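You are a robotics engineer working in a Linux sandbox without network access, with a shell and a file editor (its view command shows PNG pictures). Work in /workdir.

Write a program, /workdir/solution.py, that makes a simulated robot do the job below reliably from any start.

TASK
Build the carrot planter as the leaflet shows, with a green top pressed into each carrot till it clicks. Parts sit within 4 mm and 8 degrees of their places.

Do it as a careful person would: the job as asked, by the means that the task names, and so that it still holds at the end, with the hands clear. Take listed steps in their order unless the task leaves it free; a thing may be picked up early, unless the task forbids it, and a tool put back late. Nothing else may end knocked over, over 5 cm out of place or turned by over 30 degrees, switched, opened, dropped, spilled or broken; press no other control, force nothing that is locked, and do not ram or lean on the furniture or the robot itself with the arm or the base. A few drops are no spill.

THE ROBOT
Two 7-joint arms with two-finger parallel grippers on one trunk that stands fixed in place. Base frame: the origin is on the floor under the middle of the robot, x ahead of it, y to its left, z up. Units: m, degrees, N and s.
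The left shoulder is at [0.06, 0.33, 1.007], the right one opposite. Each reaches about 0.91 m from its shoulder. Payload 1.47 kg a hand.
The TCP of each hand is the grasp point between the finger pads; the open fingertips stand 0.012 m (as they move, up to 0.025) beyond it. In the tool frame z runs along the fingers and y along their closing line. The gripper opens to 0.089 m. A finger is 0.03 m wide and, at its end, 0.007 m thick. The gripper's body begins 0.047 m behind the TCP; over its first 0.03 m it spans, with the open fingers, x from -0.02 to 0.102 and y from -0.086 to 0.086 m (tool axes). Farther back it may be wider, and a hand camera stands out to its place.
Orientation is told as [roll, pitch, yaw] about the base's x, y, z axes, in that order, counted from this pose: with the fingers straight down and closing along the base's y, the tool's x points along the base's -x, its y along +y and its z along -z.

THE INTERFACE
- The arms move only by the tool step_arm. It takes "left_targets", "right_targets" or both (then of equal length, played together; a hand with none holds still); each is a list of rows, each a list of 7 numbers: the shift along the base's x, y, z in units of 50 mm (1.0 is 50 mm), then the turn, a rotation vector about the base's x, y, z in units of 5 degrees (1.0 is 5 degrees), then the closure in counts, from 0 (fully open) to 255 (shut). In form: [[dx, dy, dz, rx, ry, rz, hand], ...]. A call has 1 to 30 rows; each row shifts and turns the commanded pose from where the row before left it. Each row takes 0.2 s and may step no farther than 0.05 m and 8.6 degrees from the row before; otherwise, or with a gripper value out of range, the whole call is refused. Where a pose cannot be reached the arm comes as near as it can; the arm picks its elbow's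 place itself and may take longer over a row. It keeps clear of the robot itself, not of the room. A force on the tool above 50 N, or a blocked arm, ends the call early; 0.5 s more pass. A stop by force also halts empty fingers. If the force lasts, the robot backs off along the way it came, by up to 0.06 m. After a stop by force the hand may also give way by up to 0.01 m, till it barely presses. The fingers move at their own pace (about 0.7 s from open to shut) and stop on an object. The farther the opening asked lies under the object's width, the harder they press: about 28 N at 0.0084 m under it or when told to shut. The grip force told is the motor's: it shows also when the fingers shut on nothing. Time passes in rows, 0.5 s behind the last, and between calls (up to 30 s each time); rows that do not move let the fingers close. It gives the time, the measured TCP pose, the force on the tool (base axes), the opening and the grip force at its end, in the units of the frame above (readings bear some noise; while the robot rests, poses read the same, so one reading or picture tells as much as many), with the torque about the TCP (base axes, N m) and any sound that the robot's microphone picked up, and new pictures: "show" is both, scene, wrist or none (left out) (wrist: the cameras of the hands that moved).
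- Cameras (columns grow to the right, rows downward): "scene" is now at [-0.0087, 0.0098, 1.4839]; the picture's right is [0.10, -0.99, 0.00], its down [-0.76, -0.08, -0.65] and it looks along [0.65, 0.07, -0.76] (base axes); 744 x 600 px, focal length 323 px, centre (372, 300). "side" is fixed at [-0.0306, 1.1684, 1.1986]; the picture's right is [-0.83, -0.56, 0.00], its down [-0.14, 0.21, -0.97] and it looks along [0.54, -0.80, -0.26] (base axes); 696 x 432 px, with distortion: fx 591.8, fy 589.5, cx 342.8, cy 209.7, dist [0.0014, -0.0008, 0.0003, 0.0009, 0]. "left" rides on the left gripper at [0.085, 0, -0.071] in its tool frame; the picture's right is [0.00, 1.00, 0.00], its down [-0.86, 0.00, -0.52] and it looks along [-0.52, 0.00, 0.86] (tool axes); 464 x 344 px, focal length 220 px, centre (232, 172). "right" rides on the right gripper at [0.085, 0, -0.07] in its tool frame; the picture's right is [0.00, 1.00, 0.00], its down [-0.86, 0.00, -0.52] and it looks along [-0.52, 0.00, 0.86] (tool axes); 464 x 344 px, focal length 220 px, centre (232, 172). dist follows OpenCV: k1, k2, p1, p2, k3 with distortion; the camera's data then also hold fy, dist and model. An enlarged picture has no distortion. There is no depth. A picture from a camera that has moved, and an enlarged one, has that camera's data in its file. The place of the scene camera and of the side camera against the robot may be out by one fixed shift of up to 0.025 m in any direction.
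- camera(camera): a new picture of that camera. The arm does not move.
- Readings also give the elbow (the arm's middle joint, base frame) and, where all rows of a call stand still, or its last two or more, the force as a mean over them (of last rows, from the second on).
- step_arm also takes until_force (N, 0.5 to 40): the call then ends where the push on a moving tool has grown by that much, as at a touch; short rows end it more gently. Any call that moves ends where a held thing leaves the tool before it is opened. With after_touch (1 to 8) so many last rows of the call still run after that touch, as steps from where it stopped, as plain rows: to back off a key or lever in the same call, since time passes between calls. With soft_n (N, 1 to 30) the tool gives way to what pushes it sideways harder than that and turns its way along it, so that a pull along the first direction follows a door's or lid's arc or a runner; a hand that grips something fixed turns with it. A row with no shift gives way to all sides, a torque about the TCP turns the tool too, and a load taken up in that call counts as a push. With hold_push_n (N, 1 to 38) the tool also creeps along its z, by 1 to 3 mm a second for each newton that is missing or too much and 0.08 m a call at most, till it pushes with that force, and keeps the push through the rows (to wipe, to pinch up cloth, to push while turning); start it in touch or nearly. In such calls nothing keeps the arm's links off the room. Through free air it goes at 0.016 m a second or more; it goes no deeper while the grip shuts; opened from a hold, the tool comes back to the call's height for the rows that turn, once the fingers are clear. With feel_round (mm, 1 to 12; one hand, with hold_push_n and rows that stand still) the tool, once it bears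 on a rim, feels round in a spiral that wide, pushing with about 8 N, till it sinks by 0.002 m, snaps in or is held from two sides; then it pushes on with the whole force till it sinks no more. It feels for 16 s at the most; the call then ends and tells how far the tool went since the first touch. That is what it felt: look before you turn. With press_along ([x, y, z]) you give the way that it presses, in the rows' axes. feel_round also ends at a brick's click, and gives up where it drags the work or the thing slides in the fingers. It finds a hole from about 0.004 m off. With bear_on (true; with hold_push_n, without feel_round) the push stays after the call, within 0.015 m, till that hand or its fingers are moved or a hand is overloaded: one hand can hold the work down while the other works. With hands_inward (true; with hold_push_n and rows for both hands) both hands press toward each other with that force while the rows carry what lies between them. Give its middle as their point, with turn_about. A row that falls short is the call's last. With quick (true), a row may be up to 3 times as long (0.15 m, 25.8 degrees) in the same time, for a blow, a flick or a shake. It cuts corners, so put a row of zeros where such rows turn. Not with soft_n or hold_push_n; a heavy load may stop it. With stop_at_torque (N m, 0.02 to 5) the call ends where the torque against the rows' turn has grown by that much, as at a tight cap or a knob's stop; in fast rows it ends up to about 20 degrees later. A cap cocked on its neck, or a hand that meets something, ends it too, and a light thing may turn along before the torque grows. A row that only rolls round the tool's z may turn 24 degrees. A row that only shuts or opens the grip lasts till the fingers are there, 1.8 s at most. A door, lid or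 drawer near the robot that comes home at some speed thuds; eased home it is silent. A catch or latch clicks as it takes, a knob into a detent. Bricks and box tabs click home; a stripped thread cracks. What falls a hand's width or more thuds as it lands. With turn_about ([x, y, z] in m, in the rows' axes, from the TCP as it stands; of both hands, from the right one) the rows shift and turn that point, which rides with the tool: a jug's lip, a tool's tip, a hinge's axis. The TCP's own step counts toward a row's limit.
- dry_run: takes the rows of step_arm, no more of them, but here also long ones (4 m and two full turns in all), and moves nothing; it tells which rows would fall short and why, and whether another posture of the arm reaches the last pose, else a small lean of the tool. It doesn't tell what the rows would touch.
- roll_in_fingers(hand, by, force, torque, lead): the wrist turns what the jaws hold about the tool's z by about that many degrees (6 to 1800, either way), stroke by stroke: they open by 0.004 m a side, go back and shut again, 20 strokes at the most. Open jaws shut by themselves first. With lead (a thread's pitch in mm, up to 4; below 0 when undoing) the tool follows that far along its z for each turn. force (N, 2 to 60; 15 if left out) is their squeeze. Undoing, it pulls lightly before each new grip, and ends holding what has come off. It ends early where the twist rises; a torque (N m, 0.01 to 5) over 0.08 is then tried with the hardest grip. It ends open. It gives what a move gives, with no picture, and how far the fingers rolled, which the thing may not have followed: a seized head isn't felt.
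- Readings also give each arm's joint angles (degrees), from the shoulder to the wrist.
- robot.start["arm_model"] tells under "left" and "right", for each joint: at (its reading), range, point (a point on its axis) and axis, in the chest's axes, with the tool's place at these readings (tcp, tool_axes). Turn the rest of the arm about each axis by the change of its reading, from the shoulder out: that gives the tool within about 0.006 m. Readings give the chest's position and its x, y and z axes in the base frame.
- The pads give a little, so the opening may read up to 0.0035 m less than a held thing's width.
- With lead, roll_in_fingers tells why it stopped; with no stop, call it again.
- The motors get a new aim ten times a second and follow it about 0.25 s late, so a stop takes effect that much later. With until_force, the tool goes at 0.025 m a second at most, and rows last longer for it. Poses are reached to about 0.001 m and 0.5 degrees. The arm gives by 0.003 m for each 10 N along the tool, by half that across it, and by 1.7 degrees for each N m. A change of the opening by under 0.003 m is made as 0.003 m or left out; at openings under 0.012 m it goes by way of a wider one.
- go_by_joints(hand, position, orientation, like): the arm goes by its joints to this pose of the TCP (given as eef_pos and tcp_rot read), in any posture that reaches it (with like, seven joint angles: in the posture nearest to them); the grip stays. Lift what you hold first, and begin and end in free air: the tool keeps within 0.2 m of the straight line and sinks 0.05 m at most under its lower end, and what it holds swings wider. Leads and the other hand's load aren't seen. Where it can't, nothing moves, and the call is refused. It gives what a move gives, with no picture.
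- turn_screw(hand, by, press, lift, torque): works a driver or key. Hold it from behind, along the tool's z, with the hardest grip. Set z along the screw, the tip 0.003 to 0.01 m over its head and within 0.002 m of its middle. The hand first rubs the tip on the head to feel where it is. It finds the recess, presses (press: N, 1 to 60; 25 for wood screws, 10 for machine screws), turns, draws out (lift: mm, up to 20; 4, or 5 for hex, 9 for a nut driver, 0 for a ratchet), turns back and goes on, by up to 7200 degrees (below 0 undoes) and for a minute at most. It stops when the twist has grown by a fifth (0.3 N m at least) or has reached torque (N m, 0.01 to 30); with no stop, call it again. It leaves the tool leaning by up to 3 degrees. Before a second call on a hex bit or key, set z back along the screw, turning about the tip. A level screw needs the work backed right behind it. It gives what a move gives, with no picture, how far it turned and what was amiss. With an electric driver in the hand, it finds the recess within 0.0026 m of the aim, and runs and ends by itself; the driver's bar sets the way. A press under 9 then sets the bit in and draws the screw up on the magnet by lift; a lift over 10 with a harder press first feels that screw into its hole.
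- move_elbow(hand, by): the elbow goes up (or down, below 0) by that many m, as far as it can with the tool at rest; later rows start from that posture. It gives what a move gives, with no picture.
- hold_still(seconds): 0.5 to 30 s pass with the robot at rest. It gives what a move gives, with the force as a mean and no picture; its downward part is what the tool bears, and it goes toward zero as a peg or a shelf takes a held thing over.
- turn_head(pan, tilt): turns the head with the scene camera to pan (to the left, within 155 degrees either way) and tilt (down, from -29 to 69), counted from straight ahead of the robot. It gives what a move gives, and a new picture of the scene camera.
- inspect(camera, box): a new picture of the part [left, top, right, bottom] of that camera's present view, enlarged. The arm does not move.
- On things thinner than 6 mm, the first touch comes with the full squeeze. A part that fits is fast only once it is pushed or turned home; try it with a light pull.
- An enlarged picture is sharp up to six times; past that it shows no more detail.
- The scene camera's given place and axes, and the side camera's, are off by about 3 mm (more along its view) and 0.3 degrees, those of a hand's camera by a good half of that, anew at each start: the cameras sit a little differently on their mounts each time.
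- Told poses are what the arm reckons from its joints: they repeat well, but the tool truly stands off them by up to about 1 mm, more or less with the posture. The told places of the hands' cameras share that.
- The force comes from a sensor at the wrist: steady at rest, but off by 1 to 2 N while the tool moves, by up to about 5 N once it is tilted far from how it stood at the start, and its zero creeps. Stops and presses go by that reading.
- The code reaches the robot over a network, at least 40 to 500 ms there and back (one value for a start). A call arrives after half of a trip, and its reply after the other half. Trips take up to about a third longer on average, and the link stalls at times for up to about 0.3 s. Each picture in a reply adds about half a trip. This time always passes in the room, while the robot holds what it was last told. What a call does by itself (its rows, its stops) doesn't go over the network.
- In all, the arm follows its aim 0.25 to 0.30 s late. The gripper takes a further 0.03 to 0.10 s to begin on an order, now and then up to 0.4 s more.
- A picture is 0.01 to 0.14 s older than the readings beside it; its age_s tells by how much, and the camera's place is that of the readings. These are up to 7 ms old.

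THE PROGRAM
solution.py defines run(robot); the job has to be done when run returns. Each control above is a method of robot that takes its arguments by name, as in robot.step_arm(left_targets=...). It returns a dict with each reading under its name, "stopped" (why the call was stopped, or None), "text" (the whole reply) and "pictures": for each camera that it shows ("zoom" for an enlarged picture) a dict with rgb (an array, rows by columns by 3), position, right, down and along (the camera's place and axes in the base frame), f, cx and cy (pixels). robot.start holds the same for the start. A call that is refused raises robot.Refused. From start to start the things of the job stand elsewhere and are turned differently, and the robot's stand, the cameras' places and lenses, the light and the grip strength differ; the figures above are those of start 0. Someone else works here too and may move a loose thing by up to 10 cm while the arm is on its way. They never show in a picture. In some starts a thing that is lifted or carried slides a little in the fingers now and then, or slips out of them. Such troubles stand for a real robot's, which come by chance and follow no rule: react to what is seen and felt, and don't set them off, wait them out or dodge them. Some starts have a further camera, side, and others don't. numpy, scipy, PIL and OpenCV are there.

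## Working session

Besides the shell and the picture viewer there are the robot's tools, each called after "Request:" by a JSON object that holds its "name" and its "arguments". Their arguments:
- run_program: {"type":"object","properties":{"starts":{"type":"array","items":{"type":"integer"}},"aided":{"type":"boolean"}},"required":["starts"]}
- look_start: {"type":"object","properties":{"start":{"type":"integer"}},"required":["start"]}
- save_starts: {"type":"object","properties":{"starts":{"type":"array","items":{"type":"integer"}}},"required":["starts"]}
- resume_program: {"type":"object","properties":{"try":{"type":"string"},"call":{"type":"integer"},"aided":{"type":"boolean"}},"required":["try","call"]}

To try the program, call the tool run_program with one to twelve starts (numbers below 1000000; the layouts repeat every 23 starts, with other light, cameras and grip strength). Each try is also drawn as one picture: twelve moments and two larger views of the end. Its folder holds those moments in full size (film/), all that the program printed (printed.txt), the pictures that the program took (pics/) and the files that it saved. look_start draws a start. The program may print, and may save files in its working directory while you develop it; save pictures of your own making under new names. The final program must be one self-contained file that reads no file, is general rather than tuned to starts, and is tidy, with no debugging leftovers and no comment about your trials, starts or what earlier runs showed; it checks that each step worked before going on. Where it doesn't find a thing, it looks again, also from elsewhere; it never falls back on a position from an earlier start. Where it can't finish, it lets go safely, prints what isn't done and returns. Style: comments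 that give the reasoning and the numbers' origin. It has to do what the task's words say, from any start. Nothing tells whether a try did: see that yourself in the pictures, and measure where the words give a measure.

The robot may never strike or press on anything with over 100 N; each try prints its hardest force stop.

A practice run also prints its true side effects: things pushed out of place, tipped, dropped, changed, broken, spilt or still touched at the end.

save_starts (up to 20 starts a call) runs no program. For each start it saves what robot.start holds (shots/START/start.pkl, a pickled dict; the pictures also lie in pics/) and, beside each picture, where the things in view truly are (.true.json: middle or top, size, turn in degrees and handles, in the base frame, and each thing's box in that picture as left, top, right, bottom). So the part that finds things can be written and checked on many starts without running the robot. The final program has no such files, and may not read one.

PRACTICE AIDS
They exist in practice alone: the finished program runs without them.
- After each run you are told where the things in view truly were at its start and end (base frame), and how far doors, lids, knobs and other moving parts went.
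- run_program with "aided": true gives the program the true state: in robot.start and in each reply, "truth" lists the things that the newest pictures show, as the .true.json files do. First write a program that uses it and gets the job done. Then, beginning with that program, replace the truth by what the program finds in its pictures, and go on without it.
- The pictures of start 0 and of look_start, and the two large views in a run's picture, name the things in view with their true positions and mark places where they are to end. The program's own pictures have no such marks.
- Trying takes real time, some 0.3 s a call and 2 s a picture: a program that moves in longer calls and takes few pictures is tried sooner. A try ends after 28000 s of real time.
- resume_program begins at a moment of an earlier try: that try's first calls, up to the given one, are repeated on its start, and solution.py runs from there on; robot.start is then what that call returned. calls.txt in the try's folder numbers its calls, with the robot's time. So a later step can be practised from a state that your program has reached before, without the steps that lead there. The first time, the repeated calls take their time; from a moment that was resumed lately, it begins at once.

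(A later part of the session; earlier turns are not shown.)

Request:
{"name": "run_program", "arguments": {"starts": [69,93,94,72,73,75,76,77,78,79,80,81], "aided": true}}

```text
start 69: the program ran to its end; ended at 1278 s after 802 calls; force stops 0; side effects: none; picture: runs/033_start69/film.png
truly, at the start (base frame, m): long side panel middle [0.595, 0.117, 0.775], turned -90.0 degrees; short end panel middle [0.557, 0.367, 0.775], turned -90.0 degrees; long side panel middle [0.549, 0.117, 0.775], turned -90.0 degrees; short end panel middle [0.557, 0.447, 0.775], turned -90.0 degrees; soil board middle [0.485, 0.117, 0.764], turned -90.0 degrees; wooden carrot middle [0.702, 0.521, 0.76], turned -88.0 degrees; wooden carrot middle [0.844, 0.441, 0.752], turned -107.0 degrees; wooden carrot middle [0.476, 0.391, 0.76], turned 122.0 degrees; wooden carrot middle [0.477, 0.339, 0.76], turned 127.0 degrees; wooden carrot middle [0.587, 0.283, 0.76], turned 45.0 degrees; garden sign middle [0.731, -0.173, 0.811], turned -90.0 degrees; carrot top middle [0.767, -0.125, 0.753], turned 151.0 degrees; carrot top middle [0.687, -0.188, 0.754], turned -114.0 degrees; carrot top middle [0.758, -0.241, 0.754], turned -156.0 degrees; carrot top middle [0.537, -0.127, 0.754], turned -34.0 degrees; carrot top middle [0.535, -0.257, 0.754], turned -139.0 degrees
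truly, at the end (base frame, m): long side panel middle [0.713, 0.136, 0.791], turned -90.0 degrees; short end panel middle [0.687, 0.013, 0.791], turned 0.0 degrees; long side panel middle [0.661, 0.136, 0.791], turned -90.0 degrees; short end panel middle [0.686, 0.259, 0.791], turned 0.0 degrees; soil board middle [0.688, 0.136, 0.822], turned 90.0 degrees; wooden carrot middle [0.687, 0.22, 0.806], turned -54.0 degrees; wooden carrot middle [0.687, 0.178, 0.806], turned -121.0 degrees; wooden carrot middle [0.687, 0.052, 0.806], turned 101.0 degrees; wooden carrot middle [0.687, 0.094, 0.806], turned 11.0 degrees; wooden carrot middle [0.687, 0.136, 0.806], turned 31.0 degrees; garden sign middle [0.687, -0.031, 0.827], turned -90.0 degrees; carrot top middle [0.687, 0.22, 0.876], turned 90.0 degrees; carrot top middle [0.687, 0.136, 0.876], turned 90.0 degrees; carrot top middle [0.687, 0.178, 0.876], turned 90.0 degrees; carrot top middle [0.687, 0.094, 0.876], turned 90.0 degrees; carrot top middle [0.687, 0.052, 0.876], turned 90.0 degrees
.1 -0.1  0. ] [-0.1 -0.   0. ] err [-0.12 -0.24 -0.66] 0
  [802] seen 1v 10/44 top [  1.3 -64.3  98.4] tilt 0.3 share 0.97 moved [ 0.1 -0.   0. ] [-0.1 -0.   0. ] err [ 1.12 -0.48 -0.93] 0
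  [802] seen 1v 10/45 top [ 0.7 61.4 98.6] tilt 0.1 share 0.97 moved [-0.  -0.1 -0.1] [-0. -0. -0.] err [ 0.44 -0.81 -0.84] 0
  [802] seen 1v 1/43 sign [   0.3 -147.3   15.6] tilt 0.1 share 0.80 moved [ 0.1 -0.3  0.1] [-0.1 -0.  -0. ] err [ 0.34 -0.53 -1.17] 0
The planter is built.
calls 802 real in calls 1231 cpu 122

start 93: the program ran to its end; ended at 1243 s after 801 calls; force stops 0; side effects: none; picture: runs/033_start93/film.png
truly, at the start (base frame, m): long side panel middle [0.593, -0.004, 0.775], turned -89.0 degrees; short end panel middle [0.55, 0.245, 0.775], turned -89.0 degrees; long side panel middle [0.547, -0.005, 0.775], turned -89.0 degrees; short end panel middle [0.549, 0.325, 0.775], turned -89.0 degrees; soil board middle [0.483, -0.006, 0.764], turned -89.0 degrees; wooden carrot middle [0.866, 0.388, 0.752], turned -27.0 degrees; wooden carrot middle [0.496, 0.389, 0.76], turned 127.0 degrees; wooden carrot middle [0.585, 0.362, 0.76], turned -2.0 degrees; wooden carrot middle [0.497, 0.183, 0.76], turned -73.0 degrees; wooden carrot middle [0.8, 0.213, 0.752], turned -21.0 degrees; garden sign middle [0.736, -0.291, 0.811], turned -89.0 degrees; carrot top middle [0.684, -0.349, 0.754], turned 25.0 degrees; carrot top middle [0.782, -0.261, 0.75], turned -36.0 degrees; carrot top middle [0.79, -0.32, 0.75], turned -86.0 degrees; carrot top middle [0.702, -0.303, 0.754], turned -27.0 degrees; carrot top middle [0.54, -0.311, 0.754], turned -177.0 degrees
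truly, at the end (base frame, m): long side panel middle [0.711, 0.018, 0.791], turned -89.0 degrees; short end panel middle [0.682, 0.141, 0.791], turned 1.0 degrees; long side panel middle [0.659, 0.017, 0.791], turned -89.0 degrees; short end panel middle [0.688, -0.105, 0.791], turned -179.0 degrees; soil board middle [0.686, 0.018, 0.822], turned -89.0 degrees; wooden carrot middle [0.683, 0.102, 0.806], turned 147.0 degrees; wooden carrot middle [0.685, 0.017, 0.806], turned 116.0 degrees; wooden carrot middle [0.684, 0.06, 0.806], turned 76.0 degrees; wooden carrot middle [0.686, -0.024, 0.806], turned 160.0 degrees; wooden carrot middle [0.686, -0.066, 0.806], turned -34.0 degrees; garden sign middle [0.689, -0.15, 0.827], turned -89.0 degrees; carrot top middle [0.683, 0.101, 0.876], turned 91.0 degrees; carrot top middle [0.686, -0.024, 0.876], turned 91.0 degrees; carrot top middle [0.684, 0.06, 0.876], turned 91.0 degrees; carrot top middle [0.687, -0.066, 0.876], turned 91.0 degrees; carrot top middle [0.685, 0.017, 0.876], turned 91.0 degrees
oved [ 0.  -0.1  0. ] [ 0. -0. -0.] err [-0.39 -0.17  0.58] 0
  [801] seen 1v 10/45 top [ 0.2 19.6 98.5] tilt 0.1 share 1.00 moved [0.  0.2 0. ] [-0.1 -0.   0. ] err [-0.66 -0.34  0.39] 0
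  [801] seen 1v 13/44 top [-0.1 62.3 98.6] tilt 0.2 share 1.00 moved [0.1 0.1 0.1] [-0.1 -0.   0. ] err [-0.82 -0.76  0.53] 0
  [801] seen 1v 16/45 sign [   0.4 -146.9   15.6] tilt 0.4 share 0.85 moved [ 0.  -1.4  0.1] [-0.5 -0.   0.2] err [-1.56 -0.31  0.04] 0
The planter is built.
calls 801 real in calls 1230 cpu 125

start 94: the program ran to its end; ended at 1310 s after 799 calls; force stops 0; side effects: none; picture: runs/033_start94/film.png
truly, at the start (base frame, m): long side panel middle [0.624, 0.126, 0.775], turned -87.0 degrees; short end panel middle [0.572, 0.374, 0.775], turned -87.0 degrees; long side panel middle [0.578, 0.124, 0.775], turned -87.0 degrees; short end panel middle [0.568, 0.454, 0.775], turned -87.0 degrees; soil board middle [0.514, 0.12, 0.764], turned -87.0 degrees; wooden carrot middle [0.464, 0.29, 0.76], turned 48.0 degrees; wooden carrot middle [0.469, 0.416, 0.76], turned -85.0 degrees; wooden carrot middle [0.483, 0.476, 0.76], turned -122.0 degrees; wooden carrot middle [0.61, 0.376, 0.76], turned 165.0 degrees; wooden carrot middle [0.603, 0.65, 0.752], turned 80.0 degrees; garden sign middle [0.776, -0.156, 0.811], turned -87.0 degrees; carrot top middle [0.828, -0.144, 0.75], turned -119.0 degrees; carrot top middle [0.589, -0.203, 0.754], turned -14.0 degrees; carrot top middle [0.857, -0.215, 0.746], turned 123.0 degrees; carrot top middle [0.725, -0.217, 0.754], turned 166.0 degrees; carrot top middle [0.581, -0.136, 0.754], turned -20.0 degrees
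truly, at the end (base frame, m): long side panel middle [0.741, 0.152, 0.791], turned -87.0 degrees; short end panel middle [0.721, 0.028, 0.791], turned 3.0 degrees; long side panel middle [0.689, 0.149, 0.791], turned -87.0 degrees; short end panel middle [0.709, 0.274, 0.791], turned 3.0 degrees; soil board middle [0.715, 0.15, 0.822], turned 93.0 degrees; wooden carrot middle [0.714, 0.15, 0.806], turned 60.0 degrees; wooden carrot middle [0.712, 0.193, 0.806], turned 21.0 degrees; wooden carrot middle [0.717, 0.109, 0.806], turned 56.0 degrees; wooden carrot middle [0.71, 0.234, 0.806], turned 38.0 degrees; wooden carrot middle [0.719, 0.066, 0.806], turned -66.0 degrees; garden sign middle [0.724, -0.015, 0.827], turned -87.0 degrees; carrot top middle [0.71, 0.234, 0.876], turned 93.0 degrees; carrot top middle [0.717, 0.109, 0.876], turned 93.0 degrees; carrot top middle [0.712, 0.193, 0.876], turned 93.0 degrees; carrot top middle [0.714, 0.15, 0.876], turned 93.0 degrees; carrot top middle [0.719, 0.066, 0.876], turned 93.0 degrees
-0.1 -0.1] [-0. -0. -0.] err [-0.4   0.23  0.31] 0
  [799] seen 1v 12/45 top [  0.3 -22.3  98.7] tilt 0.4 share 0.98 moved [-0.   0.  -0.1] [-0.1 -0.   0. ] err [-0.44 -0.48  0.06] 0
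  [799] seen 1v 10/45 top [  0.7 103.4  98.6] tilt 0.3 share 1.00 moved [ 0.1 -0.   0.1] [-0.1 -0.   0. ] err [ 0.02  0.28 -0.02] 0
  [799] seen 1v 0/44 sign [   0.2 -146.6   15.8] tilt 0.1 share 0.95 moved [-0.3 -0.1 -0.2] [-0.1  0.1 -0.1] err [-1.18 -0.38 -0.24] 0
The planter is built.
calls 799 real in calls 1254 cpu 106

start 72: the program ran to its end; ended at 1676 s after 838 calls; force stops 0; side effects: none; picture: runs/033_start72/film.png
truly, at the start (base frame, m): long side panel middle [0.514, 0.038, 0.775], turned -96.0 degrees; short end panel middle [0.501, 0.291, 0.775], turned -96.0 degrees; long side panel middle [0.468, 0.043, 0.775], turned -96.0 degrees; short end panel middle [0.509, 0.37, 0.775], turned -96.0 degrees; soil board middle [0.404, 0.049, 0.764], turned -96.0 degrees; wooden carrot middle [0.537, 0.229, 0.76], turned 6.0 degrees; wooden carrot middle [0.438, 0.412, 0.76], turned -151.0 degrees; wooden carrot middle [0.47, 0.352, 0.76], turned -28.0 degrees; wooden carrot middle [0.57, 0.273, 0.798], turned -85.0 degrees; wooden carrot middle [0.684, 0.545, 0.752], turned -67.0 degrees; garden sign middle [0.621, -0.264, 0.811], turned -96.0 degrees; carrot top middle [0.427, -0.232, 0.754], turned 161.0 degrees; carrot top middle [0.562, -0.327, 0.754], turned 151.0 degrees; carrot top middle [0.652, -0.345, 0.752], turned -33.0 degrees; carrot top middle [0.577, -0.258, 0.754], turned -40.0 degrees; carrot top middle [0.675, -0.225, 0.749], turned 168.0 degrees
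truly, at the end (base frame, m): long side panel middle [0.633, 0.045, 0.791], turned -96.0 degrees; short end panel middle [0.621, 0.171, 0.791], turned 174.0 degrees; long side panel middle [0.582, 0.051, 0.791], turned -96.0 degrees; short end panel middle [0.595, -0.073, 0.791], turned -6.0 degrees; soil board middle [0.608, 0.048, 0.822], turned -96.0 degrees; wooden carrot middle [0.612, 0.09, 0.806], turned 80.0 degrees; wooden carrot middle [0.608, 0.048, 0.806], turned 29.0 degrees; wooden carrot middle [0.6, -0.035, 0.806], turned -17.0 degrees; wooden carrot middle [0.604, 0.007, 0.806], turned -9.0 degrees; wooden carrot middle [0.616, 0.132, 0.806], turned -137.0 degrees; garden sign middle [0.591, -0.118, 0.827], turned -96.0 degrees; carrot top middle [0.608, 0.048, 0.876], turned 84.0 degrees; carrot top middle [0.612, 0.09, 0.876], turned 84.0 degrees; carrot top middle [0.604, 0.007, 0.876], turned 84.0 degrees; carrot top middle [0.616, 0.132, 0.876], turned 84.0 degrees; carrot top middle [0.6, -0.035, 0.876], turned 84.0 degrees
0.1 -0. ] [-0. -0.  0.] err [ 0.24 -0.51 -0.58] 0
  [838] seen 1v 22/43 top [  0.3 103.6  98.5] tilt 0.1 share 0.98 moved [-0.  -0.  -0.1] [-0.1 -0.   0. ] err [ 0.08 -0.43 -0.56] 0
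  [838] seen 1v 16/43 top [  0.7 -22.1  98.6] tilt 0.2 share 0.98 moved [ 0.1 -0.2  0. ] [ 0.1 -0.  -0. ] err [-0.26 -0.59 -0.37] 0
  [838] seen 1v 13/42 sign [   1.5 -147.1   16.1] tilt 0.7 share 0.89 moved [ 0.3 -0.1  0.1] [-0.1 -0.2  0. ] err [ 0.27  0.02 -0.18] 0
The planter is built.
calls 838 real in calls 1489 cpu 123

start 73: the program ran to its end; ended at 1554 s after 918 calls; force stops 0; side effects: none; picture: runs/033_start73/film.png
truly, at the start (base frame, m): long side panel middle [0.603, 0.065, 0.775], turned -95.0 degrees; short end panel middle [0.589, 0.317, 0.775], turned -95.0 degrees; long side panel middle [0.557, 0.069, 0.775], turned -95.0 degrees; short end panel middle [0.596, 0.397, 0.775], turned -95.0 degrees; soil board middle [0.494, 0.075, 0.764], turned -95.0 degrees; wooden carrot middle [0.743, 0.566, 0.752], turned -50.0 degrees; wooden carrot middle [0.502, 0.405, 0.76], turned -81.0 degrees; wooden carrot middle [0.657, 0.436, 0.76], turned -8.0 degrees; wooden carrot middle [0.472, 0.288, 0.76], turned 38.0 degrees; wooden carrot middle [0.796, 0.291, 0.76], turned 176.0 degrees; garden sign middle [0.712, -0.237, 0.811], turned -95.0 degrees; carrot top middle [0.671, -0.215, 0.754], turned 19.0 degrees; carrot top middle [0.653, -0.31, 0.754], turned 130.0 degrees; carrot top middle [0.694, -0.304, 0.754], turned 140.0 degrees; carrot top middle [0.755, -0.254, 0.75], turned -27.0 degrees; carrot top middle [0.503, -0.264, 0.754], turned -103.0 degrees
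truly, at the end (base frame, m): long side panel middle [0.723, 0.074, 0.791], turned -95.0 degrees; short end panel middle [0.686, -0.046, 0.791], turned -5.0 degrees; long side panel middle [0.671, 0.078, 0.791], turned -95.0 degrees; short end panel middle [0.708, 0.199, 0.791], turned -6.0 degrees; soil board middle [0.697, 0.075, 0.822], turned 85.0 degrees; wooden carrot middle [0.697, 0.076, 0.806], turned -109.0 degrees; wooden carrot middle [0.694, 0.034, 0.806], turned 27.0 degrees; wooden carrot middle [0.705, 0.159, 0.806], turned 178.0 degrees; wooden carrot middle [0.689, -0.007, 0.806], turned 112.0 degrees; wooden carrot middle [0.701, 0.117, 0.806], turned 36.0 degrees; garden sign middle [0.681, -0.09, 0.827], turned -95.0 degrees; carrot top middle [0.701, 0.118, 0.876], turned 85.0 degrees; carrot top middle [0.697, 0.076, 0.876], turned 85.0 degrees; carrot top middle [0.694, 0.034, 0.876], turned 85.0 degrees; carrot top middle [0.705, 0.159, 0.876], turned 85.0 degrees; carrot top middle [0.689, -0.008, 0.876], turned 85.0 degrees
 0.95 moved [0.1 0.  0.1] [-0. -0.  0.] err [0.4  0.25 0.01] 0
  [918] seen 1v 14/44 top [  1.  -22.1  98.6] tilt 0.3 share 1.00 moved [0.1 0.  0.1] [-0.1 -0.   0. ] err [-0.41  0.27  0.07] 0
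  [918] seen 1v 10/45 top [  0.9 103.5  98.6] tilt 0.4 share 1.00 moved [0.  0.1 0. ] [-0.1 -0.1  0. ] err [0.09 0.35 0.1 ] 0
  [918] seen 1v 1/43 sign [   1.4 -146.6   16.2] tilt 0.9 share 0.96 moved [ 0.3 -0.   0. ] [-0.  -0.2 -0.1] err [0.62 0.41 0.18] 0
The planter is built.
calls 918 real in calls 1413 cpu 162

start 75: the program ran to its end; ended at 1133 s after 768 calls; force stops 0; side effects: none; picture: runs/033_start75/film.png
truly, at the start (base frame, m): long side panel middle [0.509, -0.001, 0.775], turned -83.0 degrees; short end panel middle [0.441, 0.243, 0.775], turned -83.0 degrees; long side panel middle [0.464, -0.006, 0.775], turned -83.0 degrees; short end panel middle [0.432, 0.322, 0.775], turned -83.0 degrees; soil board middle [0.4, -0.014, 0.764], turned -83.0 degrees; wooden carrot middle [0.364, 0.359, 0.76], turned -64.0 degrees; wooden carrot middle [0.536, 0.523, 0.752], turned 53.0 degrees; wooden carrot middle [0.491, 0.245, 0.76], turned 34.0 degrees; wooden carrot middle [0.417, 0.168, 0.76], turned -149.0 degrees; wooden carrot middle [0.368, 0.161, 0.76], turned -127.0 degrees; garden sign middle [0.68, -0.272, 0.811], turned -83.0 degrees; carrot top middle [0.642, -0.288, 0.754], turned -9.0 degrees; carrot top middle [0.645, -0.235, 0.754], turned -65.0 degrees; carrot top middle [0.734, -0.218, 0.748], turned 59.0 degrees; carrot top middle [0.525, -0.276, 0.78], turned -83.0 degrees; carrot top middle [0.705, -0.345, 0.754], turned 45.0 degrees
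truly, at the end (base frame, m): long side panel middle [0.624, 0.033, 0.791], turned -83.0 degrees; short end panel middle [0.613, -0.092, 0.791], turned -173.0 degrees; long side panel middle [0.573, 0.027, 0.791], turned -83.0 degrees; short end panel middle [0.583, 0.153, 0.791], turned 7.0 degrees; soil board middle [0.599, 0.03, 0.822], turned -83.0 degrees; wooden carrot middle [0.594, 0.072, 0.806], turned 93.0 degrees; wooden carrot middle [0.604, -0.012, 0.806], turned -77.0 degrees; wooden carrot middle [0.588, 0.114, 0.806], turned 39.0 degrees; wooden carrot middle [0.609, -0.053, 0.806], turned 120.0 degrees; wooden carrot middle [0.599, 0.03, 0.806], turned 81.0 degrees; garden sign middle [0.619, -0.136, 0.827], turned -83.0 degrees; carrot top middle [0.588, 0.114, 0.876], turned 97.0 degrees; carrot top middle [0.594, 0.072, 0.876], turned 97.0 degrees; carrot top middle [0.598, 0.03, 0.876], turned 97.0 degrees; carrot top middle [0.604, -0.011, 0.876], turned 97.0 degrees; carrot top middle [0.609, -0.053, 0.876], turned 97.0 degrees
0.   0.1] [ 0. -0.  0.] err [ 0.76 -0.21  0.03] 0
  [768] seen 1v 14/43 top [  0.8 -64.2  98.6] tilt 0.3 share 0.98 moved [ 0.1 -0.   0.1] [ 0.1 -0.  -0. ] err [ 0.35 -0.11  0.08] 0
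  [768] seen 1v 13/43 top [  0.4 -22.2  98.6] tilt 0.1 share 0.95 moved [-0.  -0.1 -0.1] [ 0.  -0.1 -0. ] err [-0.03 -0.47  0.07] 0
  [768] seen 1v 24/43 sign [   0.4 -147.6   15.7] tilt 0.1 share 0.79 moved [ 0.3 -0.2 -0. ] [-0.  -0.2  0.3] err [ 0.15 -0.03 -0.33] 0
The planter is built.
calls 768 real in calls 1114 cpu 106

start 76: the program ran to its end; ended at 1154 s after 766 calls; force stops 0; side effects: none; picture: runs/033_start76/film.png
truly, at the start (base frame, m): long side panel middle [0.536, 0.027, 0.775], turned -90.0 degrees; short end panel middle [0.497, 0.277, 0.775], turned -90.0 degrees; long side panel middle [0.49, 0.027, 0.775], turned -90.0 degrees; short end panel middle [0.497, 0.357, 0.775], turned -90.0 degrees; soil board middle [0.426, 0.027, 0.764], turned -90.0 degrees; wooden carrot middle [0.691, 0.461, 0.752], turned 67.0 degrees; wooden carrot middle [0.541, 0.331, 0.76], turned 18.0 degrees; wooden carrot middle [0.801, 0.311, 0.752], turned -51.0 degrees; wooden carrot middle [0.408, 0.26, 0.76], turned -12.0 degrees; wooden carrot middle [0.529, 0.452, 0.757], turned -10.0 degrees; garden sign middle [0.673, -0.263, 0.811], turned -90.0 degrees; carrot top middle [0.624, -0.215, 0.754], turned -154.0 degrees; carrot top middle [0.63, -0.261, 0.754], turned 51.0 degrees; carrot top middle [0.75, -0.266, 0.746], turned 105.0 degrees; carrot top middle [0.709, -0.324, 0.754], turned -4.0 degrees; carrot top middle [0.481, -0.265, 0.754], turned 180.0 degrees
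truly, at the end (base frame, m): long side panel middle [0.654, 0.047, 0.791], turned -90.0 degrees; short end panel middle [0.629, -0.076, 0.791], turned 0.0 degrees; long side panel middle [0.602, 0.047, 0.791], turned -90.0 degrees; short end panel middle [0.628, 0.17, 0.791], turned 0.0 degrees; soil board middle [0.629, 0.046, 0.822], turned 90.0 degrees; wooden carrot middle [0.628, 0.046, 0.806], turned 109.0 degrees; wooden carrot middle [0.628, 0.131, 0.806], turned -12.0 degrees; wooden carrot middle [0.628, 0.089, 0.806], turned -121.0 degrees; wooden carrot middle [0.628, -0.037, 0.806], turned -19.0 degrees; wooden carrot middle [0.628, 0.005, 0.806], turned 7.0 degrees; garden sign middle [0.628, -0.12, 0.827], turned -89.0 degrees; carrot top middle [0.628, 0.089, 0.876], turned 90.0 degrees; carrot top middle [0.628, 0.131, 0.876], turned 91.0 degrees; carrot top middle [0.628, 0.004, 0.876], turned 90.0 degrees; carrot top middle [0.628, -0.037, 0.876], turned 90.0 degrees; carrot top middle [0.628, 0.046, 0.876], turned 90.0 degrees
 0.1 -0.   0.1] [-0. -0.  0.] err [ 0.21 -0.71 -0.27] 0
  [766] seen 1v 13/43 top [  0.3 -64.4  98.5] tilt 0.1 share 0.98 moved [ 0.1 -0.   0.1] [ 0.1 -0.  -0. ] err [ 0.41 -0.54 -0.37] 0
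  [766] seen 1v 12/43 top [ 0.7 19.1 98.5] tilt 0.2 share 1.00 moved [ 0.1 -0.   0. ] [ 0. -0.  0.] err [ 0.47 -0.07 -0.4 ] 0
  [766] seen 1v 14/42 sign [   0.8 -146.6   16. ] tilt 0.6 share 0.78 moved [ 0.1 -0.1 -0.1] [-0.1 -0.1 -0.1] err [ 0.43  0.21 -0.42] 0
The planter is built.
calls 766 real in calls 1137 cpu 100

start 77: the program ran to its end; ended at 1271 s after 758 calls; force stops 0; side effects: none; picture: runs/033_start77/film.png
truly, at the start (base frame, m): long side panel middle [0.493, -0.079, 0.775], turned -96.0 degrees; short end panel middle [0.48, 0.173, 0.775], turned -96.0 degrees; long side panel middle [0.447, -0.075, 0.775], turned -96.0 degrees; short end panel middle [0.487, 0.253, 0.775], turned -96.0 degrees; soil board middle [0.384, -0.069, 0.764], turned -96.0 degrees; wooden carrot middle [0.392, 0.136, 0.76], turned -156.0 degrees; wooden carrot middle [0.528, 0.195, 0.76], turned 156.0 degrees; wooden carrot middle [0.73, 0.277, 0.754], turned 132.0 degrees; wooden carrot middle [0.726, 0.22, 0.754], turned -49.0 degrees; wooden carrot middle [0.445, 0.222, 0.76], turned -23.0 degrees; garden sign middle [0.601, -0.381, 0.811], turned -96.0 degrees; carrot top middle [0.407, -0.348, 0.754], turned -49.0 degrees; carrot top middle [0.652, -0.466, 0.746], turned -13.0 degrees; carrot top middle [0.634, -0.422, 0.752], turned 78.0 degrees; carrot top middle [0.565, -0.343, 0.754], turned -71.0 degrees; carrot top middle [0.551, -0.462, 0.754], turned 120.0 degrees
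truly, at the end (base frame, m): long side panel middle [0.612, -0.071, 0.791], turned -96.0 degrees; short end panel middle [0.599, 0.054, 0.791], turned 175.0 degrees; long side panel middle [0.561, -0.066, 0.791], turned -96.0 degrees; short end panel middle [0.575, -0.191, 0.791], turned 174.0 degrees; soil board middle [0.587, -0.068, 0.822], turned 84.0 degrees; wooden carrot middle [0.591, -0.027, 0.806], turned 160.0 degrees; wooden carrot middle [0.578, -0.152, 0.806], turned -99.0 degrees; wooden carrot middle [0.587, -0.068, 0.806], turned 129.0 degrees; wooden carrot middle [0.582, -0.11, 0.806], turned -12.0 degrees; wooden carrot middle [0.595, 0.015, 0.806], turned 84.0 degrees; garden sign middle [0.57, -0.235, 0.827], turned -96.0 degrees; carrot top middle [0.591, -0.027, 0.876], turned 84.0 degrees; carrot top middle [0.578, -0.152, 0.876], turned 84.0 degrees; carrot top middle [0.582, -0.11, 0.876], turned 84.0 degrees; carrot top middle [0.587, -0.068, 0.876], turned 84.0 degrees; carrot top middle [0.595, 0.015, 0.876], turned 84.0 degrees
[0.1 0.  0. ] [-0. -0.  0.] err [ 0.11 -0.16  0.62] 0
  [758] seen 1v 13/44 top [ -0.3 -63.7  98.5] tilt 0.3 share 0.97 moved [0.1 0.1 0.1] [ 0.1 -0.  -0. ] err [-0.12 -0.2   0.46] 0
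  [758] seen 1v 13/43 top [ -0.1 -21.6  98.5] tilt 0.2 share 0.98 moved [-0.1 -0.1 -0.1] [ 0.  -0.1 -0. ] err [ 0.16 -0.3   0.47] 0
  [758] seen 1v 9/43 sign [   0.5 -147.2   16.1] tilt 0.6 share 0.84 moved [ 0.3 -0.1 -0.1] [-0.  -0.3  0.1] err [-0.24 -0.27  0.63] 0
The planter is built.
calls 758 real in calls 1201 cpu 100

start 78: the program ran to its end; ended at 1484 s after 992 calls; force stops 0; side effects: none; picture: runs/033_start78/film.png
truly, at the start (base frame, m): long side panel middle [0.608, -0.093, 0.775], turned -96.0 degrees; short end panel middle [0.596, 0.159, 0.775], turned -96.0 degrees; long side panel middle [0.563, -0.088, 0.775], turned -96.0 degrees; short end panel middle [0.604, 0.239, 0.775], turned -96.0 degrees; soil board middle [0.499, -0.082, 0.764], turned -96.0 degrees; wooden carrot middle [0.56, 0.286, 0.76], turned -157.0 degrees; wooden carrot middle [0.631, 0.222, 0.76], turned 12.0 degrees; wooden carrot middle [0.482, 0.148, 0.76], turned 104.0 degrees; wooden carrot middle [0.666, 0.179, 0.76], turned -12.0 degrees; wooden carrot middle [0.654, 0.386, 0.752], turned 120.0 degrees; garden sign middle [0.715, -0.396, 0.811], turned -96.0 degrees; carrot top middle [0.63, -0.342, 0.78], turned -96.0 degrees; carrot top middle [0.671, -0.407, 0.754], turned -165.0 degrees; carrot top middle [0.618, -0.461, 0.78], turned -96.0 degrees; carrot top middle [0.765, -0.351, 0.751], turned 143.0 degrees; carrot top middle [0.67, -0.454, 0.754], turned -54.0 degrees
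truly, at the end (base frame, m): long side panel middle [0.728, -0.085, 0.791], turned -96.0 degrees; short end panel middle [0.69, -0.205, 0.791], turned 174.0 degrees; long side panel middle [0.676, -0.079, 0.791], turned -96.0 degrees; short end panel middle [0.714, 0.04, 0.791], turned -6.0 degrees; soil board middle [0.703, -0.082, 0.822], turned 84.0 degrees; wooden carrot middle [0.707, -0.04, 0.806], turned 121.0 degrees; wooden carrot middle [0.698, -0.124, 0.806], turned -126.0 degrees; wooden carrot middle [0.711, 0.001, 0.806], turned -5.0 degrees; wooden carrot middle [0.694, -0.166, 0.806], turned -90.0 degrees; wooden carrot middle [0.702, -0.082, 0.806], turned 92.0 degrees; garden sign middle [0.685, -0.249, 0.827], turned -96.0 degrees; carrot top middle [0.711, 0.001, 0.876], turned -96.0 degrees; carrot top middle [0.698, -0.124, 0.876], turned 84.0 degrees; carrot top middle [0.707, -0.04, 0.876], turned -96.0 degrees; carrot top middle [0.694, -0.166, 0.876], turned 84.0 degrees; carrot top middle [0.702, -0.082, 0.876], turned 83.0 degrees
d [ 0.  0. -0.] [ 0. -0. -0.] err [ 0.35 -0.02 -0.14] 0
  [992] seen 1v 10/45 top [  0.9 103.8  98.5] tilt 0.3 share 1.00 moved [ 0.2 -0.3  0.1] [ 0.1 -0.  -0. ] err [ 0.08  0.21 -0.15] 0
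  [992] seen 1v 12/45 top [ 0.8 62.5 98.7] tilt 0.4 share 1.00 moved [ 0. -0. -0.] [ 0.1 -0.  -0. ] err [-0.37  0.12  0.01] 0
  [992] seen 1v 15/45 sign [   0.8 -147.5   16.5] tilt 0.5 share 0.82 moved [ 0.2 -0.6  0.1] [-0.3 -0.1  0.1] err [-0.19  0.25  0.22] 0
The planter is built.
calls 992 real in calls 1513 cpu 128

start 79: the program ran to its end; ended at 1390 s after 839 calls; force stops 0; side effects: none; picture: runs/033_start79/film.png
truly, at the start (base frame, m): long side panel middle [0.505, 0.073, 0.775], turned -88.0 degrees; short end panel middle [0.46, 0.322, 0.775], turned -88.0 degrees; long side panel middle [0.459, 0.072, 0.775], turned -88.0 degrees; short end panel middle [0.458, 0.402, 0.775], turned -88.0 degrees; soil board middle [0.395, 0.07, 0.764], turned -88.0 degrees; wooden carrot middle [0.381, 0.345, 0.76], turned 120.0 degrees; wooden carrot middle [0.394, 0.461, 0.76], turned -153.0 degrees; wooden carrot middle [0.508, 0.39, 0.76], turned -178.0 degrees; wooden carrot middle [0.459, 0.585, 0.752], turned -63.0 degrees; wooden carrot middle [0.423, 0.289, 0.76], turned 28.0 degrees; garden sign middle [0.651, -0.212, 0.811], turned -88.0 degrees; carrot top middle [0.617, -0.166, 0.754], turned -5.0 degrees; carrot top middle [0.699, -0.278, 0.749], turned -11.0 degrees; carrot top middle [0.453, -0.201, 0.754], turned -153.0 degrees; carrot top middle [0.607, -0.232, 0.754], turned -32.0 degrees; carrot top middle [0.7, -0.176, 0.749], turned 170.0 degrees
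truly, at the end (base frame, m): long side panel middle [0.623, 0.097, 0.791], turned -88.0 degrees; short end panel middle [0.593, 0.22, 0.791], turned 2.0 degrees; long side panel middle [0.571, 0.095, 0.791], turned -88.0 degrees; short end panel middle [0.6, -0.027, 0.791], turned 2.0 degrees; soil board middle [0.597, 0.095, 0.822], turned 92.0 degrees; wooden carrot middle [0.595, 0.138, 0.806], turned -19.0 degrees; wooden carrot middle [0.596, 0.095, 0.806], turned -42.0 degrees; wooden carrot middle [0.594, 0.179, 0.806], turned 20.0 degrees; wooden carrot middle [0.599, 0.011, 0.806], turned -43.0 degrees; wooden carrot middle [0.597, 0.053, 0.806], turned -19.0 degrees; garden sign middle [0.602, -0.07, 0.827], turned -89.0 degrees; carrot top middle [0.597, 0.054, 0.876], turned 92.0 degrees; carrot top middle [0.595, 0.138, 0.876], turned 92.0 degrees; carrot top middle [0.599, 0.012, 0.876], turned 92.0 degrees; carrot top middle [0.594, 0.179, 0.876], turned 92.0 degrees; carrot top middle [0.596, 0.096, 0.876], turned 92.0 degrees
oved [ 0.1 -0.   0. ] [-0. -0. -0.] err [-0.23 -0.43 -0.11] 0
  [839] seen 1v 18/42 top [  0.2 103.4  98.4] tilt 0.6 share 1.00 moved [0. 0. 0.] [-0.  -0.1 -0. ] err [-0.22  0.64 -0.3 ] 0
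  [839] seen 1v 16/42 top [ 0.3 61.5 98.2] tilt 0.4 share 1.00 moved [ 0.1 -0.1 -0. ] [ 0. -0. -0.] err [ 0.28 -0.18 -0.45] 0
  [839] seen 1v 24/42 sign [   0.  -146.7   16.1] tilt 0.3 share 0.69 moved [ 0.2  0.1 -0.4] [ 0.  -0.4  0. ] err [-0.39 -0.43 -0.09] 0
The planter is built.
calls 839 real in calls 1294 cpu 115

start 80: the program ran to its end; ended at 1211 s after 754 calls; force stops 0; side effects: none; picture: runs/033_start80/film.png
truly, at the start (base frame, m): long side panel middle [0.509, 0.065, 0.775], turned -94.0 degrees; short end panel middle [0.487, 0.317, 0.775], turned -94.0 degrees; long side panel middle [0.463, 0.068, 0.775], turned -94.0 degrees; short end panel middle [0.492, 0.397, 0.775], turned -94.0 degrees; soil board middle [0.399, 0.072, 0.764], turned -94.0 degrees; wooden carrot middle [0.433, 0.334, 0.76], turned -139.0 degrees; wooden carrot middle [0.539, 0.396, 0.76], turned 18.0 degrees; wooden carrot middle [0.513, 0.234, 0.762], turned -171.0 degrees; wooden carrot middle [0.459, 0.452, 0.76], turned -36.0 degrees; wooden carrot middle [0.743, 0.454, 0.752], turned -145.0 degrees; garden sign middle [0.628, -0.233, 0.811], turned -94.0 degrees; carrot top middle [0.677, -0.239, 0.749], turned -4.0 degrees; carrot top middle [0.698, -0.195, 0.746], turned 113.0 degrees; carrot top middle [0.437, -0.236, 0.754], turned -12.0 degrees; carrot top middle [0.696, -0.283, 0.746], turned 70.0 degrees; carrot top middle [0.427, -0.304, 0.754], turned -130.0 degrees
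truly, at the end (base frame, m): long side panel middle [0.628, 0.077, 0.791], turned -94.0 degrees; short end panel middle [0.61, 0.202, 0.791], turned 177.0 degrees; long side panel middle [0.576, 0.081, 0.791], turned -94.0 degrees; short end panel middle [0.595, -0.043, 0.791], turned -4.0 degrees; soil board middle [0.602, 0.079, 0.822], turned -93.0 degrees; wooden carrot middle [0.602, 0.08, 0.806], turned 28.0 degrees; wooden carrot middle [0.608, 0.163, 0.806], turned -75.0 degrees; wooden carrot middle [0.599, 0.037, 0.806], turned 82.0 degrees; wooden carrot middle [0.597, -0.005, 0.806], turned 93.0 degrees; wooden carrot middle [0.605, 0.121, 0.806], turned -113.0 degrees; garden sign middle [0.591, -0.088, 0.827], turned -94.0 degrees; carrot top middle [0.608, 0.163, 0.876], turned 86.0 degrees; carrot top middle [0.602, 0.079, 0.876], turned 86.0 degrees; carrot top middle [0.605, 0.121, 0.876], turned 87.0 degrees; carrot top middle [0.597, -0.005, 0.876], turned 87.0 degrees; carrot top middle [0.599, 0.037, 0.876], turned 87.0 degrees
 0.97 moved [ 0.1 -0.   0.1] [ 0. -0. -0.] err [ 1.02 -0.43 -0.3 ] 0
  [754] seen 1v 13/43 top [ -0.  -65.   98.7] tilt 0.3 share 0.93 moved [0.2 0.1 0.1] [-0. -0.  0.] err [ 0.49 -0.47 -0.36] 0
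  [754] seen 1v 12/43 top [  0.4 104.   98.6] tilt 0.2 share 0.97 moved [0.1 0.  0.1] [-0. -0. -0.] err [ 0.36 -0.01 -0.4 ] 0
  [754] seen 1v 9/42 sign [   3.3 -147.9   15.7] tilt 1.8 share 0.84 moved [ 0. -0. -0.] [ 0. -0. -0.] err [ 2.64 -0.06 -0.93] 0
The planter is built.
calls 754 real in calls 1196 cpu 102

start 81: the program ran to its end; ended at 1037 s after 713 calls; force stops 0; side effects: none; picture: runs/033_start81/film.png
truly, at the start (base frame, m): long side panel middle [0.502, -0.098, 0.775], turned -94.0 degrees; short end panel middle [0.481, 0.154, 0.775], turned -94.0 degrees; long side panel middle [0.456, -0.095, 0.775], turned -94.0 degrees; short end panel middle [0.486, 0.234, 0.775], turned -94.0 degrees; soil board middle [0.392, -0.091, 0.764], turned -94.0 degrees; wooden carrot middle [0.433, 0.277, 0.763], turned -113.0 degrees; wooden carrot middle [0.528, 0.3, 0.76], turned 18.0 degrees; wooden carrot middle [0.545, 0.097, 0.76], turned -70.0 degrees; wooden carrot middle [0.385, 0.1, 0.76], turned -100.0 degrees; wooden carrot middle [0.622, 0.367, 0.752], turned 125.0 degrees; garden sign middle [0.619, -0.397, 0.811], turned -94.0 degrees; carrot top middle [0.421, -0.419, 0.754], turned 160.0 degrees; carrot top middle [0.674, -0.436, 0.746], turned 24.0 degrees; carrot top middle [0.588, -0.461, 0.754], turned -7.0 degrees; carrot top middle [0.579, -0.402, 0.754], turned 155.0 degrees; carrot top middle [0.462, -0.431, 0.78], turned -94.0 degrees
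truly, at the end (base frame, m): long side panel middle [0.621, -0.086, 0.791], turned -94.0 degrees; short end panel middle [0.603, 0.038, 0.791], turned -4.0 degrees; long side panel middle [0.569, -0.082, 0.791], turned -94.0 degrees; short end panel middle [0.587, -0.207, 0.791], turned 176.0 degrees; soil board middle [0.596, -0.084, 0.822], turned -94.0 degrees; wooden carrot middle [0.595, -0.084, 0.806], turned 75.0 degrees; wooden carrot middle [0.593, -0.126, 0.806], turned 75.0 degrees; wooden carrot middle [0.59, -0.168, 0.806], turned 60.0 degrees; wooden carrot middle [0.598, -0.042, 0.806], turned -141.0 degrees; wooden carrot middle [0.601, -0.001, 0.806], turned 167.0 degrees; garden sign middle [0.584, -0.25, 0.827], turned -94.0 degrees; carrot top middle [0.593, -0.126, 0.876], turned 86.0 degrees; carrot top middle [0.598, -0.042, 0.876], turned 86.0 degrees; carrot top middle [0.595, -0.084, 0.876], turned 86.0 degrees; carrot top middle [0.59, -0.168, 0.876], turned 86.0 degrees; carrot top middle [0.601, 0.0, 0.876], turned 87.0 degrees
ed [0.1 0.  0. ] [ 0.1 -0.1 -0. ] err [ 0.49 -0.07 -0.55] 0
  [713] seen 1v 15/43 top [ 0.6 62.7 98.6] tilt 0.2 share 1.00 moved [ 0.1 -0.   0. ] [-0. -0. -0.] err [ 0.85  0.36 -0.43] 0
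  [713] seen 1v 13/43 top [  0.4 104.   98.6] tilt 0.4 share 1.00 moved [0.1 0.5 0.2] [-0.1 -0.  -0. ] err [ 0.28 -0.22 -0.42] 0
  [713] seen 1v 21/43 sign [   1.9 -147.3   15.8] tilt 1.2 share 0.85 moved [ 0.2  0.1 -0.2] [-0.  -0.2  0. ] err [ 1.33 -0.83 -0.7 ] 0
The planter is built.
calls 713 real in calls 1050 cpu 88
```

```bash
cd /workdir
python dev/sumry.py 033 | cut -c1-260; for d in runs/033_*; do echo -n "$(basename $d) snaps $(grep -c 'heard: snap' $d/printed.txt) thuds $(grep -c 'thud' $d/printed.txt) ; "; done
```

```text
033_start69: | 33 side l6 2>0 c3 | 65 side l6 2>0 c2 | 99 end l6 10>10 c14 (132 seen end 2v 2/9 s0.61 mv[-0.1 0.2 0.3]) | 132 end l6 0>0 c14 | 167 soil l58 0>0 c4 | 200 carrot l29 44>50 c11 | 233 carrot l29 49>40 c11 (238 seen carrot 2v 65/77 s0.58 mv[0.6 2. -
033_start72: | 33 side l6 1>0 c4 | 67 side l6 1>0 c2 | 101 end l6 0>0 c13 | 137 end l6 1>0 c15 {REFUSED 153 the end panel has left the fingers} {Setback: the end panel has left the fingers} {[183] stock carrot [-88. 192. 13.] [-97. 190. 13.]} | 183 end l39 58>
033_start73: | 34 side l6 10>10 c4 | 65 side l6 2>0 c4 | 100 end l6 20>20 c16 | 136 end l6 0>0 c13 | 165 soil l58 0>0 c4 | 197 carrot l29 22>80 c10 | 227 carrot l29 15>70 c11 | 260*carrot l29 24>25 c8 | 280 carrot l29 15>70 c12 | 312*carrot l18 14>5 c10 {REFUS
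033_start75: | 37 side l6 0>0 c4 (58 hand 3v s0.90 [0.7 0.5 -6.5][-0. -0.2 -0. ]) | 70 side l6 2>0 c2 | 101 end r6 10>10 c15 | 133 end l6 2>0 c13 | 163 soil l58 1>0 c3 {REFUSED 174 the soil board has left the fingers} {Setback: the soil board has left the fing
033_start76: | 34 side l6 2>0 c4 | 67 side l6 2>0 c2 | 102 end l6 10>10 c15 | 136 end l6 1>0 c14 | 169 soil l58 0>0 c4 | 202 carrot l29 57>20 c7 | 230 carrot l29 46>40 c9 | 258 carrot l29 45>40 c11 | 293 carrot l29 7>90 c17 | 326*carrot l26 13>5 c10 | 346 carr
033_start77: | 38 side r6 1>0 c2 | 67 side l6 1>0 c3 | 98 end l6 1>0 c12 | 126 end r6 20>20 c17 | 156 soil r58 0>0 c4 | 191 carrot r29 8>80 c11 | 224 carrot r29 16>70 c12 | 257 carrot l29 42>90 c14 | 292 carrot l29 5>90 c14 (312 hand 3v s0.63 [1.3 0.8 -1.2][0.
033_start78: | 34 side r6 10>10 c4 (50 hand 3v s0.79 [-0.3 -0.1 -11.2][0.1 -0.1 -0.1]) | 63 side r6 10>10 c4 (85 hand 3v s0.87 [-0.4 -0.3 -10. ][-0. -0.1 0. ]) | 100 end l6 20>20 c15 (118 hand 3v s0.87 [-1. 0.7 -7.1][0.1 1.7 -0.1]) (126 miss) | 141 end r6 30>3
033_start79: | 34 side l6 1>0 c4 (65 down 3.65) (66 down 3.55) | 85 side l6 2>0 c2 | 116 end l6 0>0 c13 | 149 end l6 2>0 c14 | 180 soil l58 0>0 c4 (201 hand 3v s0.91 [-0.2 -0.8 -5. ][0.1 0.2 -0.1]) | 213 carrot l29 48>80 c10 | 247 carrot l29 46>40 c10 | 276 ca
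033_start80: | 33 side l6 1>0 c2 | 61 side l6 2>0 c2 | 92 end l6 0>0 c13 | 126 end l6 1>0 c12 | 156 soil l58 0>0 c3 (176 hand 3v s0.84 [-0.6 -0.5 -5.5][-0.2 0.2 -0. ]) | 188 carrot l29 6>80 c11 | 222 carrot l29 22>70 c12 | 254 carrot l29 19>70 c13 (260 seen ca
033_start81: | 38 side r6 1>0 c2 | 69 side r6 2>0 c2 | 101 end l6 1>0 c13 | 134 end r6 10>10 c15 | 165 soil r58 0>0 c3 | 198 carrot l29 7>80 c10 | 233 carrot r29 57>30 c10 | 270 carrot l29 22>80 c14 (305 seen carrot 3v 32/50 s0.57 mv[0. 1.3 0.3]) | 305 carrot 
033_start93: | 31 side l6 10>10 c5 (65 seen side 3v -10/89 s0.82 mv[1.4 -0. 0.5]) | 65 side l6 10>10 c3 | 99 end l6 40>40 c16 | 130 end l6 1>0 c13 | 160 soil l58 20>20 c5 | 193 carrot l29 44>80 c10 | 222 carrot r29 56>30 c10 | 260 carrot l29 10>80 c15 | 295*ca
033_start94: | 34 side l6 1>0 c4 | 65 side l6 2>0 c2 | 97 end l6 20>20 c17 | 129 end l6 1>0 c13 (155 miss) | 167 soil l58 0>0 c4 | 203 carrot l29 14>80 c9 | 235 carrot l29 70>20 c10 | 270 carrot l29 37>50 c10 | 301 carrot l29 16>70 c12 | 332 carrot l29 39>50 c
033_start69 snaps 5 thuds 0 ; 033_start72 snaps 5 thuds 0 ; 033_start73 snaps 5 thuds 0 ; 033_start75 snaps 5 thuds 0 ; 033_start76 snaps 5 thuds 0 ; 033_start77 snaps 5 thuds 0 ; 033_start78 snaps 5 thuds 0 ; 033_start79 snaps 5 thuds 0 ; 033_start80 snaps 5 thuds 0 ; 033_start81 snaps 5 thuds 0 ; 033_start93 snaps 5 thuds 0 ; 033_start94 snaps 5 thuds 0 ; 
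```

```bash
cd /workdir && grep -h "Setback" runs/033_*/printed.txt | sort | uniq -c; echo; grep -c "ENTER False" runs/033_*/printed.txt | tr '\n' ' '; echo; grep "SHOVE\|^STOP" runs/033_*/printed.txt | cut -c1-170; echo; sed -n '1,32p' runs/033_start79/printed.txt | cut -c1-170
```

```text
      1 Setback: the carrot has left the fingers
      1 Setback: the end panel has left the fingers
      1 Setback: the fingers met something on their way to the carrot
      1 Setback: the fingers met something on their way to the top
      3 Setback: the jaws haven't closed well on the top
      1 Setback: the sign doesn't go in
      1 Setback: the soil board has left the fingers

runs/033_start69/printed.txt:0 runs/033_start72/printed.txt:0 runs/033_start73/printed.txt:0 runs/033_start75/printed.txt:1 runs/033_start76/printed.txt:0 runs/033_start77/printed.txt:0 runs/033_start78/printed.txt:23 runs/033_start79/printed.txt:0 runs/033_start80/printed.txt:0 runs/033_start81/printed.txt:0 runs/033_start93/printed.txt:4 runs/033_start94/printed.txt:1 
runs/033_start73/printed.txt:407 SHOVE carrot [-61. 315.  12.] by [ 1. 75.  0.] t3 turn 3 c11 706.3
runs/033_start78/printed.txt:358 SHOVE carrot [-63. 277.  13.] by [ -6. -60.   0.] t2 turn 10 c12 573.0

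34 side panel [-92.   0.  28.] l w6 d13.0 o0 tilt 1>0 az-90 slide 0 cost 3.6 45.5
  [41] seen 2v 35/41 side panel [-91.3  -0.    0.7] tilt 1.0 share 0.99 moved [ 0.  -0.1  0.2] [-0.1 -0.4 -0.1] err [0.06 0.42 0.19] 0
  [44] short by [-0.5 -0.2  0.3] [-0.1 -0.2  0.2] [0. 0. 0.]
  [45] gripped 5.9 6 [ 0.3 -0.1  0.1]
  [46] lifted 5.9
  [55] in hand 3v 1 side panel [ 25.2  20.  109.8] tilt 0.3 share 0.85 moved [-1.1 -0.5 -0.4] [-0.   0.1 -0.1] err [-0.64  0.02 -0.77] 0
  [59] in hand 3v 1 side panel [26.4 19.7 85. ] tilt 0.3 share 0.89 moved [0.2 0.1 0.2] [ 0.  -0.2 -0. ] err [-0.53 -0.3  -0.48] 0
  [63] ENTER True [0. 0.] -5.04 0.2
  [65] down 3.65 0.0 [ 0.1 -0.   0.3]
  [66] down 3.55 0.0 [ 0.1 -0.   0.4]
  [71] in hand 3v 1 side panel [26.3 20.4 81.4] tilt 0.3 share 0.89 moved [-0.  0. -3.] [-0.1 -0.1  0. ] err [-0.6   0.34 -0.15] 0
  [71] adapted 0.0
  [75] in hand 3v 1 side panel [26.6 20.4 84.4] tilt 0.5 share 0.90 moved [ 0.2  0.3 -0.1] [ 0.  -0.1  0. ] err [-0.39  0.33 -0.11] 0
  [78] ENTER True [0. 0.] -3.57 0.0
  [80] down 0.52 0.0 [-0.1  0.   0.7]
  [85] seen 3v 32/81 side panel [26.7 19.9 16.6] tilt 0.8 share 0.88 moved [ 0.7 -0.1  0.6] [-0.2 -0.8 -0. ] err [-0.45 -0.13  0.03] 0
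85 side panel [-138.    0.   28.] l w6 d13.0 o0 tilt 2>0 az-90 slide 0 cost 2.1 152.8
  [92] seen 2v 34/37 side panel [-137.     0.     0.3] tilt 1.3 share 0.98 moved [-0.3 -0.1 -0.3] [-0.3  0.5 -0.2] err [ 0.22  0.18 -0.2 ] 0
  [95] short by [-0.  -0.4  0.4] [0.  0.1 0.1] [0. 0. 0.]
  [96] gripped 5.9 6 [ 0.1 -0.   0.4]
  [97] lifted 5.9
  [104] in hand 3v 1 side panel [-26.8  19.7 110.2] tilt 0.1 share 0.92 moved [-0.9 -0.1 -0.1] [ 0.  -0.1  0.1] err [-0.63 -0.01 -0.29] 0
  [108] in hand 3v 1 side panel [-26.   19.9  84.7] tilt 0.2 share 0.89 moved [-0.1  0.1 -0.3] [-0. -0. -0.] err [0.15 0.17 0.14] 0
  [109] ENTER True [0. 0.] -4.45 0.0
  [111] down 0.05 0.0 [0.  0.2 0.4]
  [116] seen 3v 74/105 side panel [-25.2  20.   16.4] tilt 0.5 share 0.90 moved [ 0.8 -0.   0.4] [-0.1 -0.5 -0.1] err [-0.24  0.34 -0.11] 0
116 end panel [-130.  330.   27.] l w6 d5.0 o0 tilt 0>0 az-0 slide 26 cost 12.6 203.9
  [121] seen 2v 40/42 end panel [-129.8  330.2    0.1] tilt 0.2 share 0.95 moved [ 0.1 -0.1 -0.1] [-0.1 -0.1 -0.2] err [-0.71  0.33 -0.41] 0
  [124] short by [ 0.2  0.3 -0.4] [-0.1 -0.1  0.2] [0. 0. 0.]
  [125] gripped 5.9 6 [-0.2 -0.1  0.2]
  [126] lifted 5.9
  [138] in hand 3v 1 end panel [  -0.8 -103.   109.2] tilt 0.5 share 0.85 moved [-1.  -0.3 -0.5] [0.1 0.1 0.1] err [ 0.02 -0.11 -0.27] 1
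```

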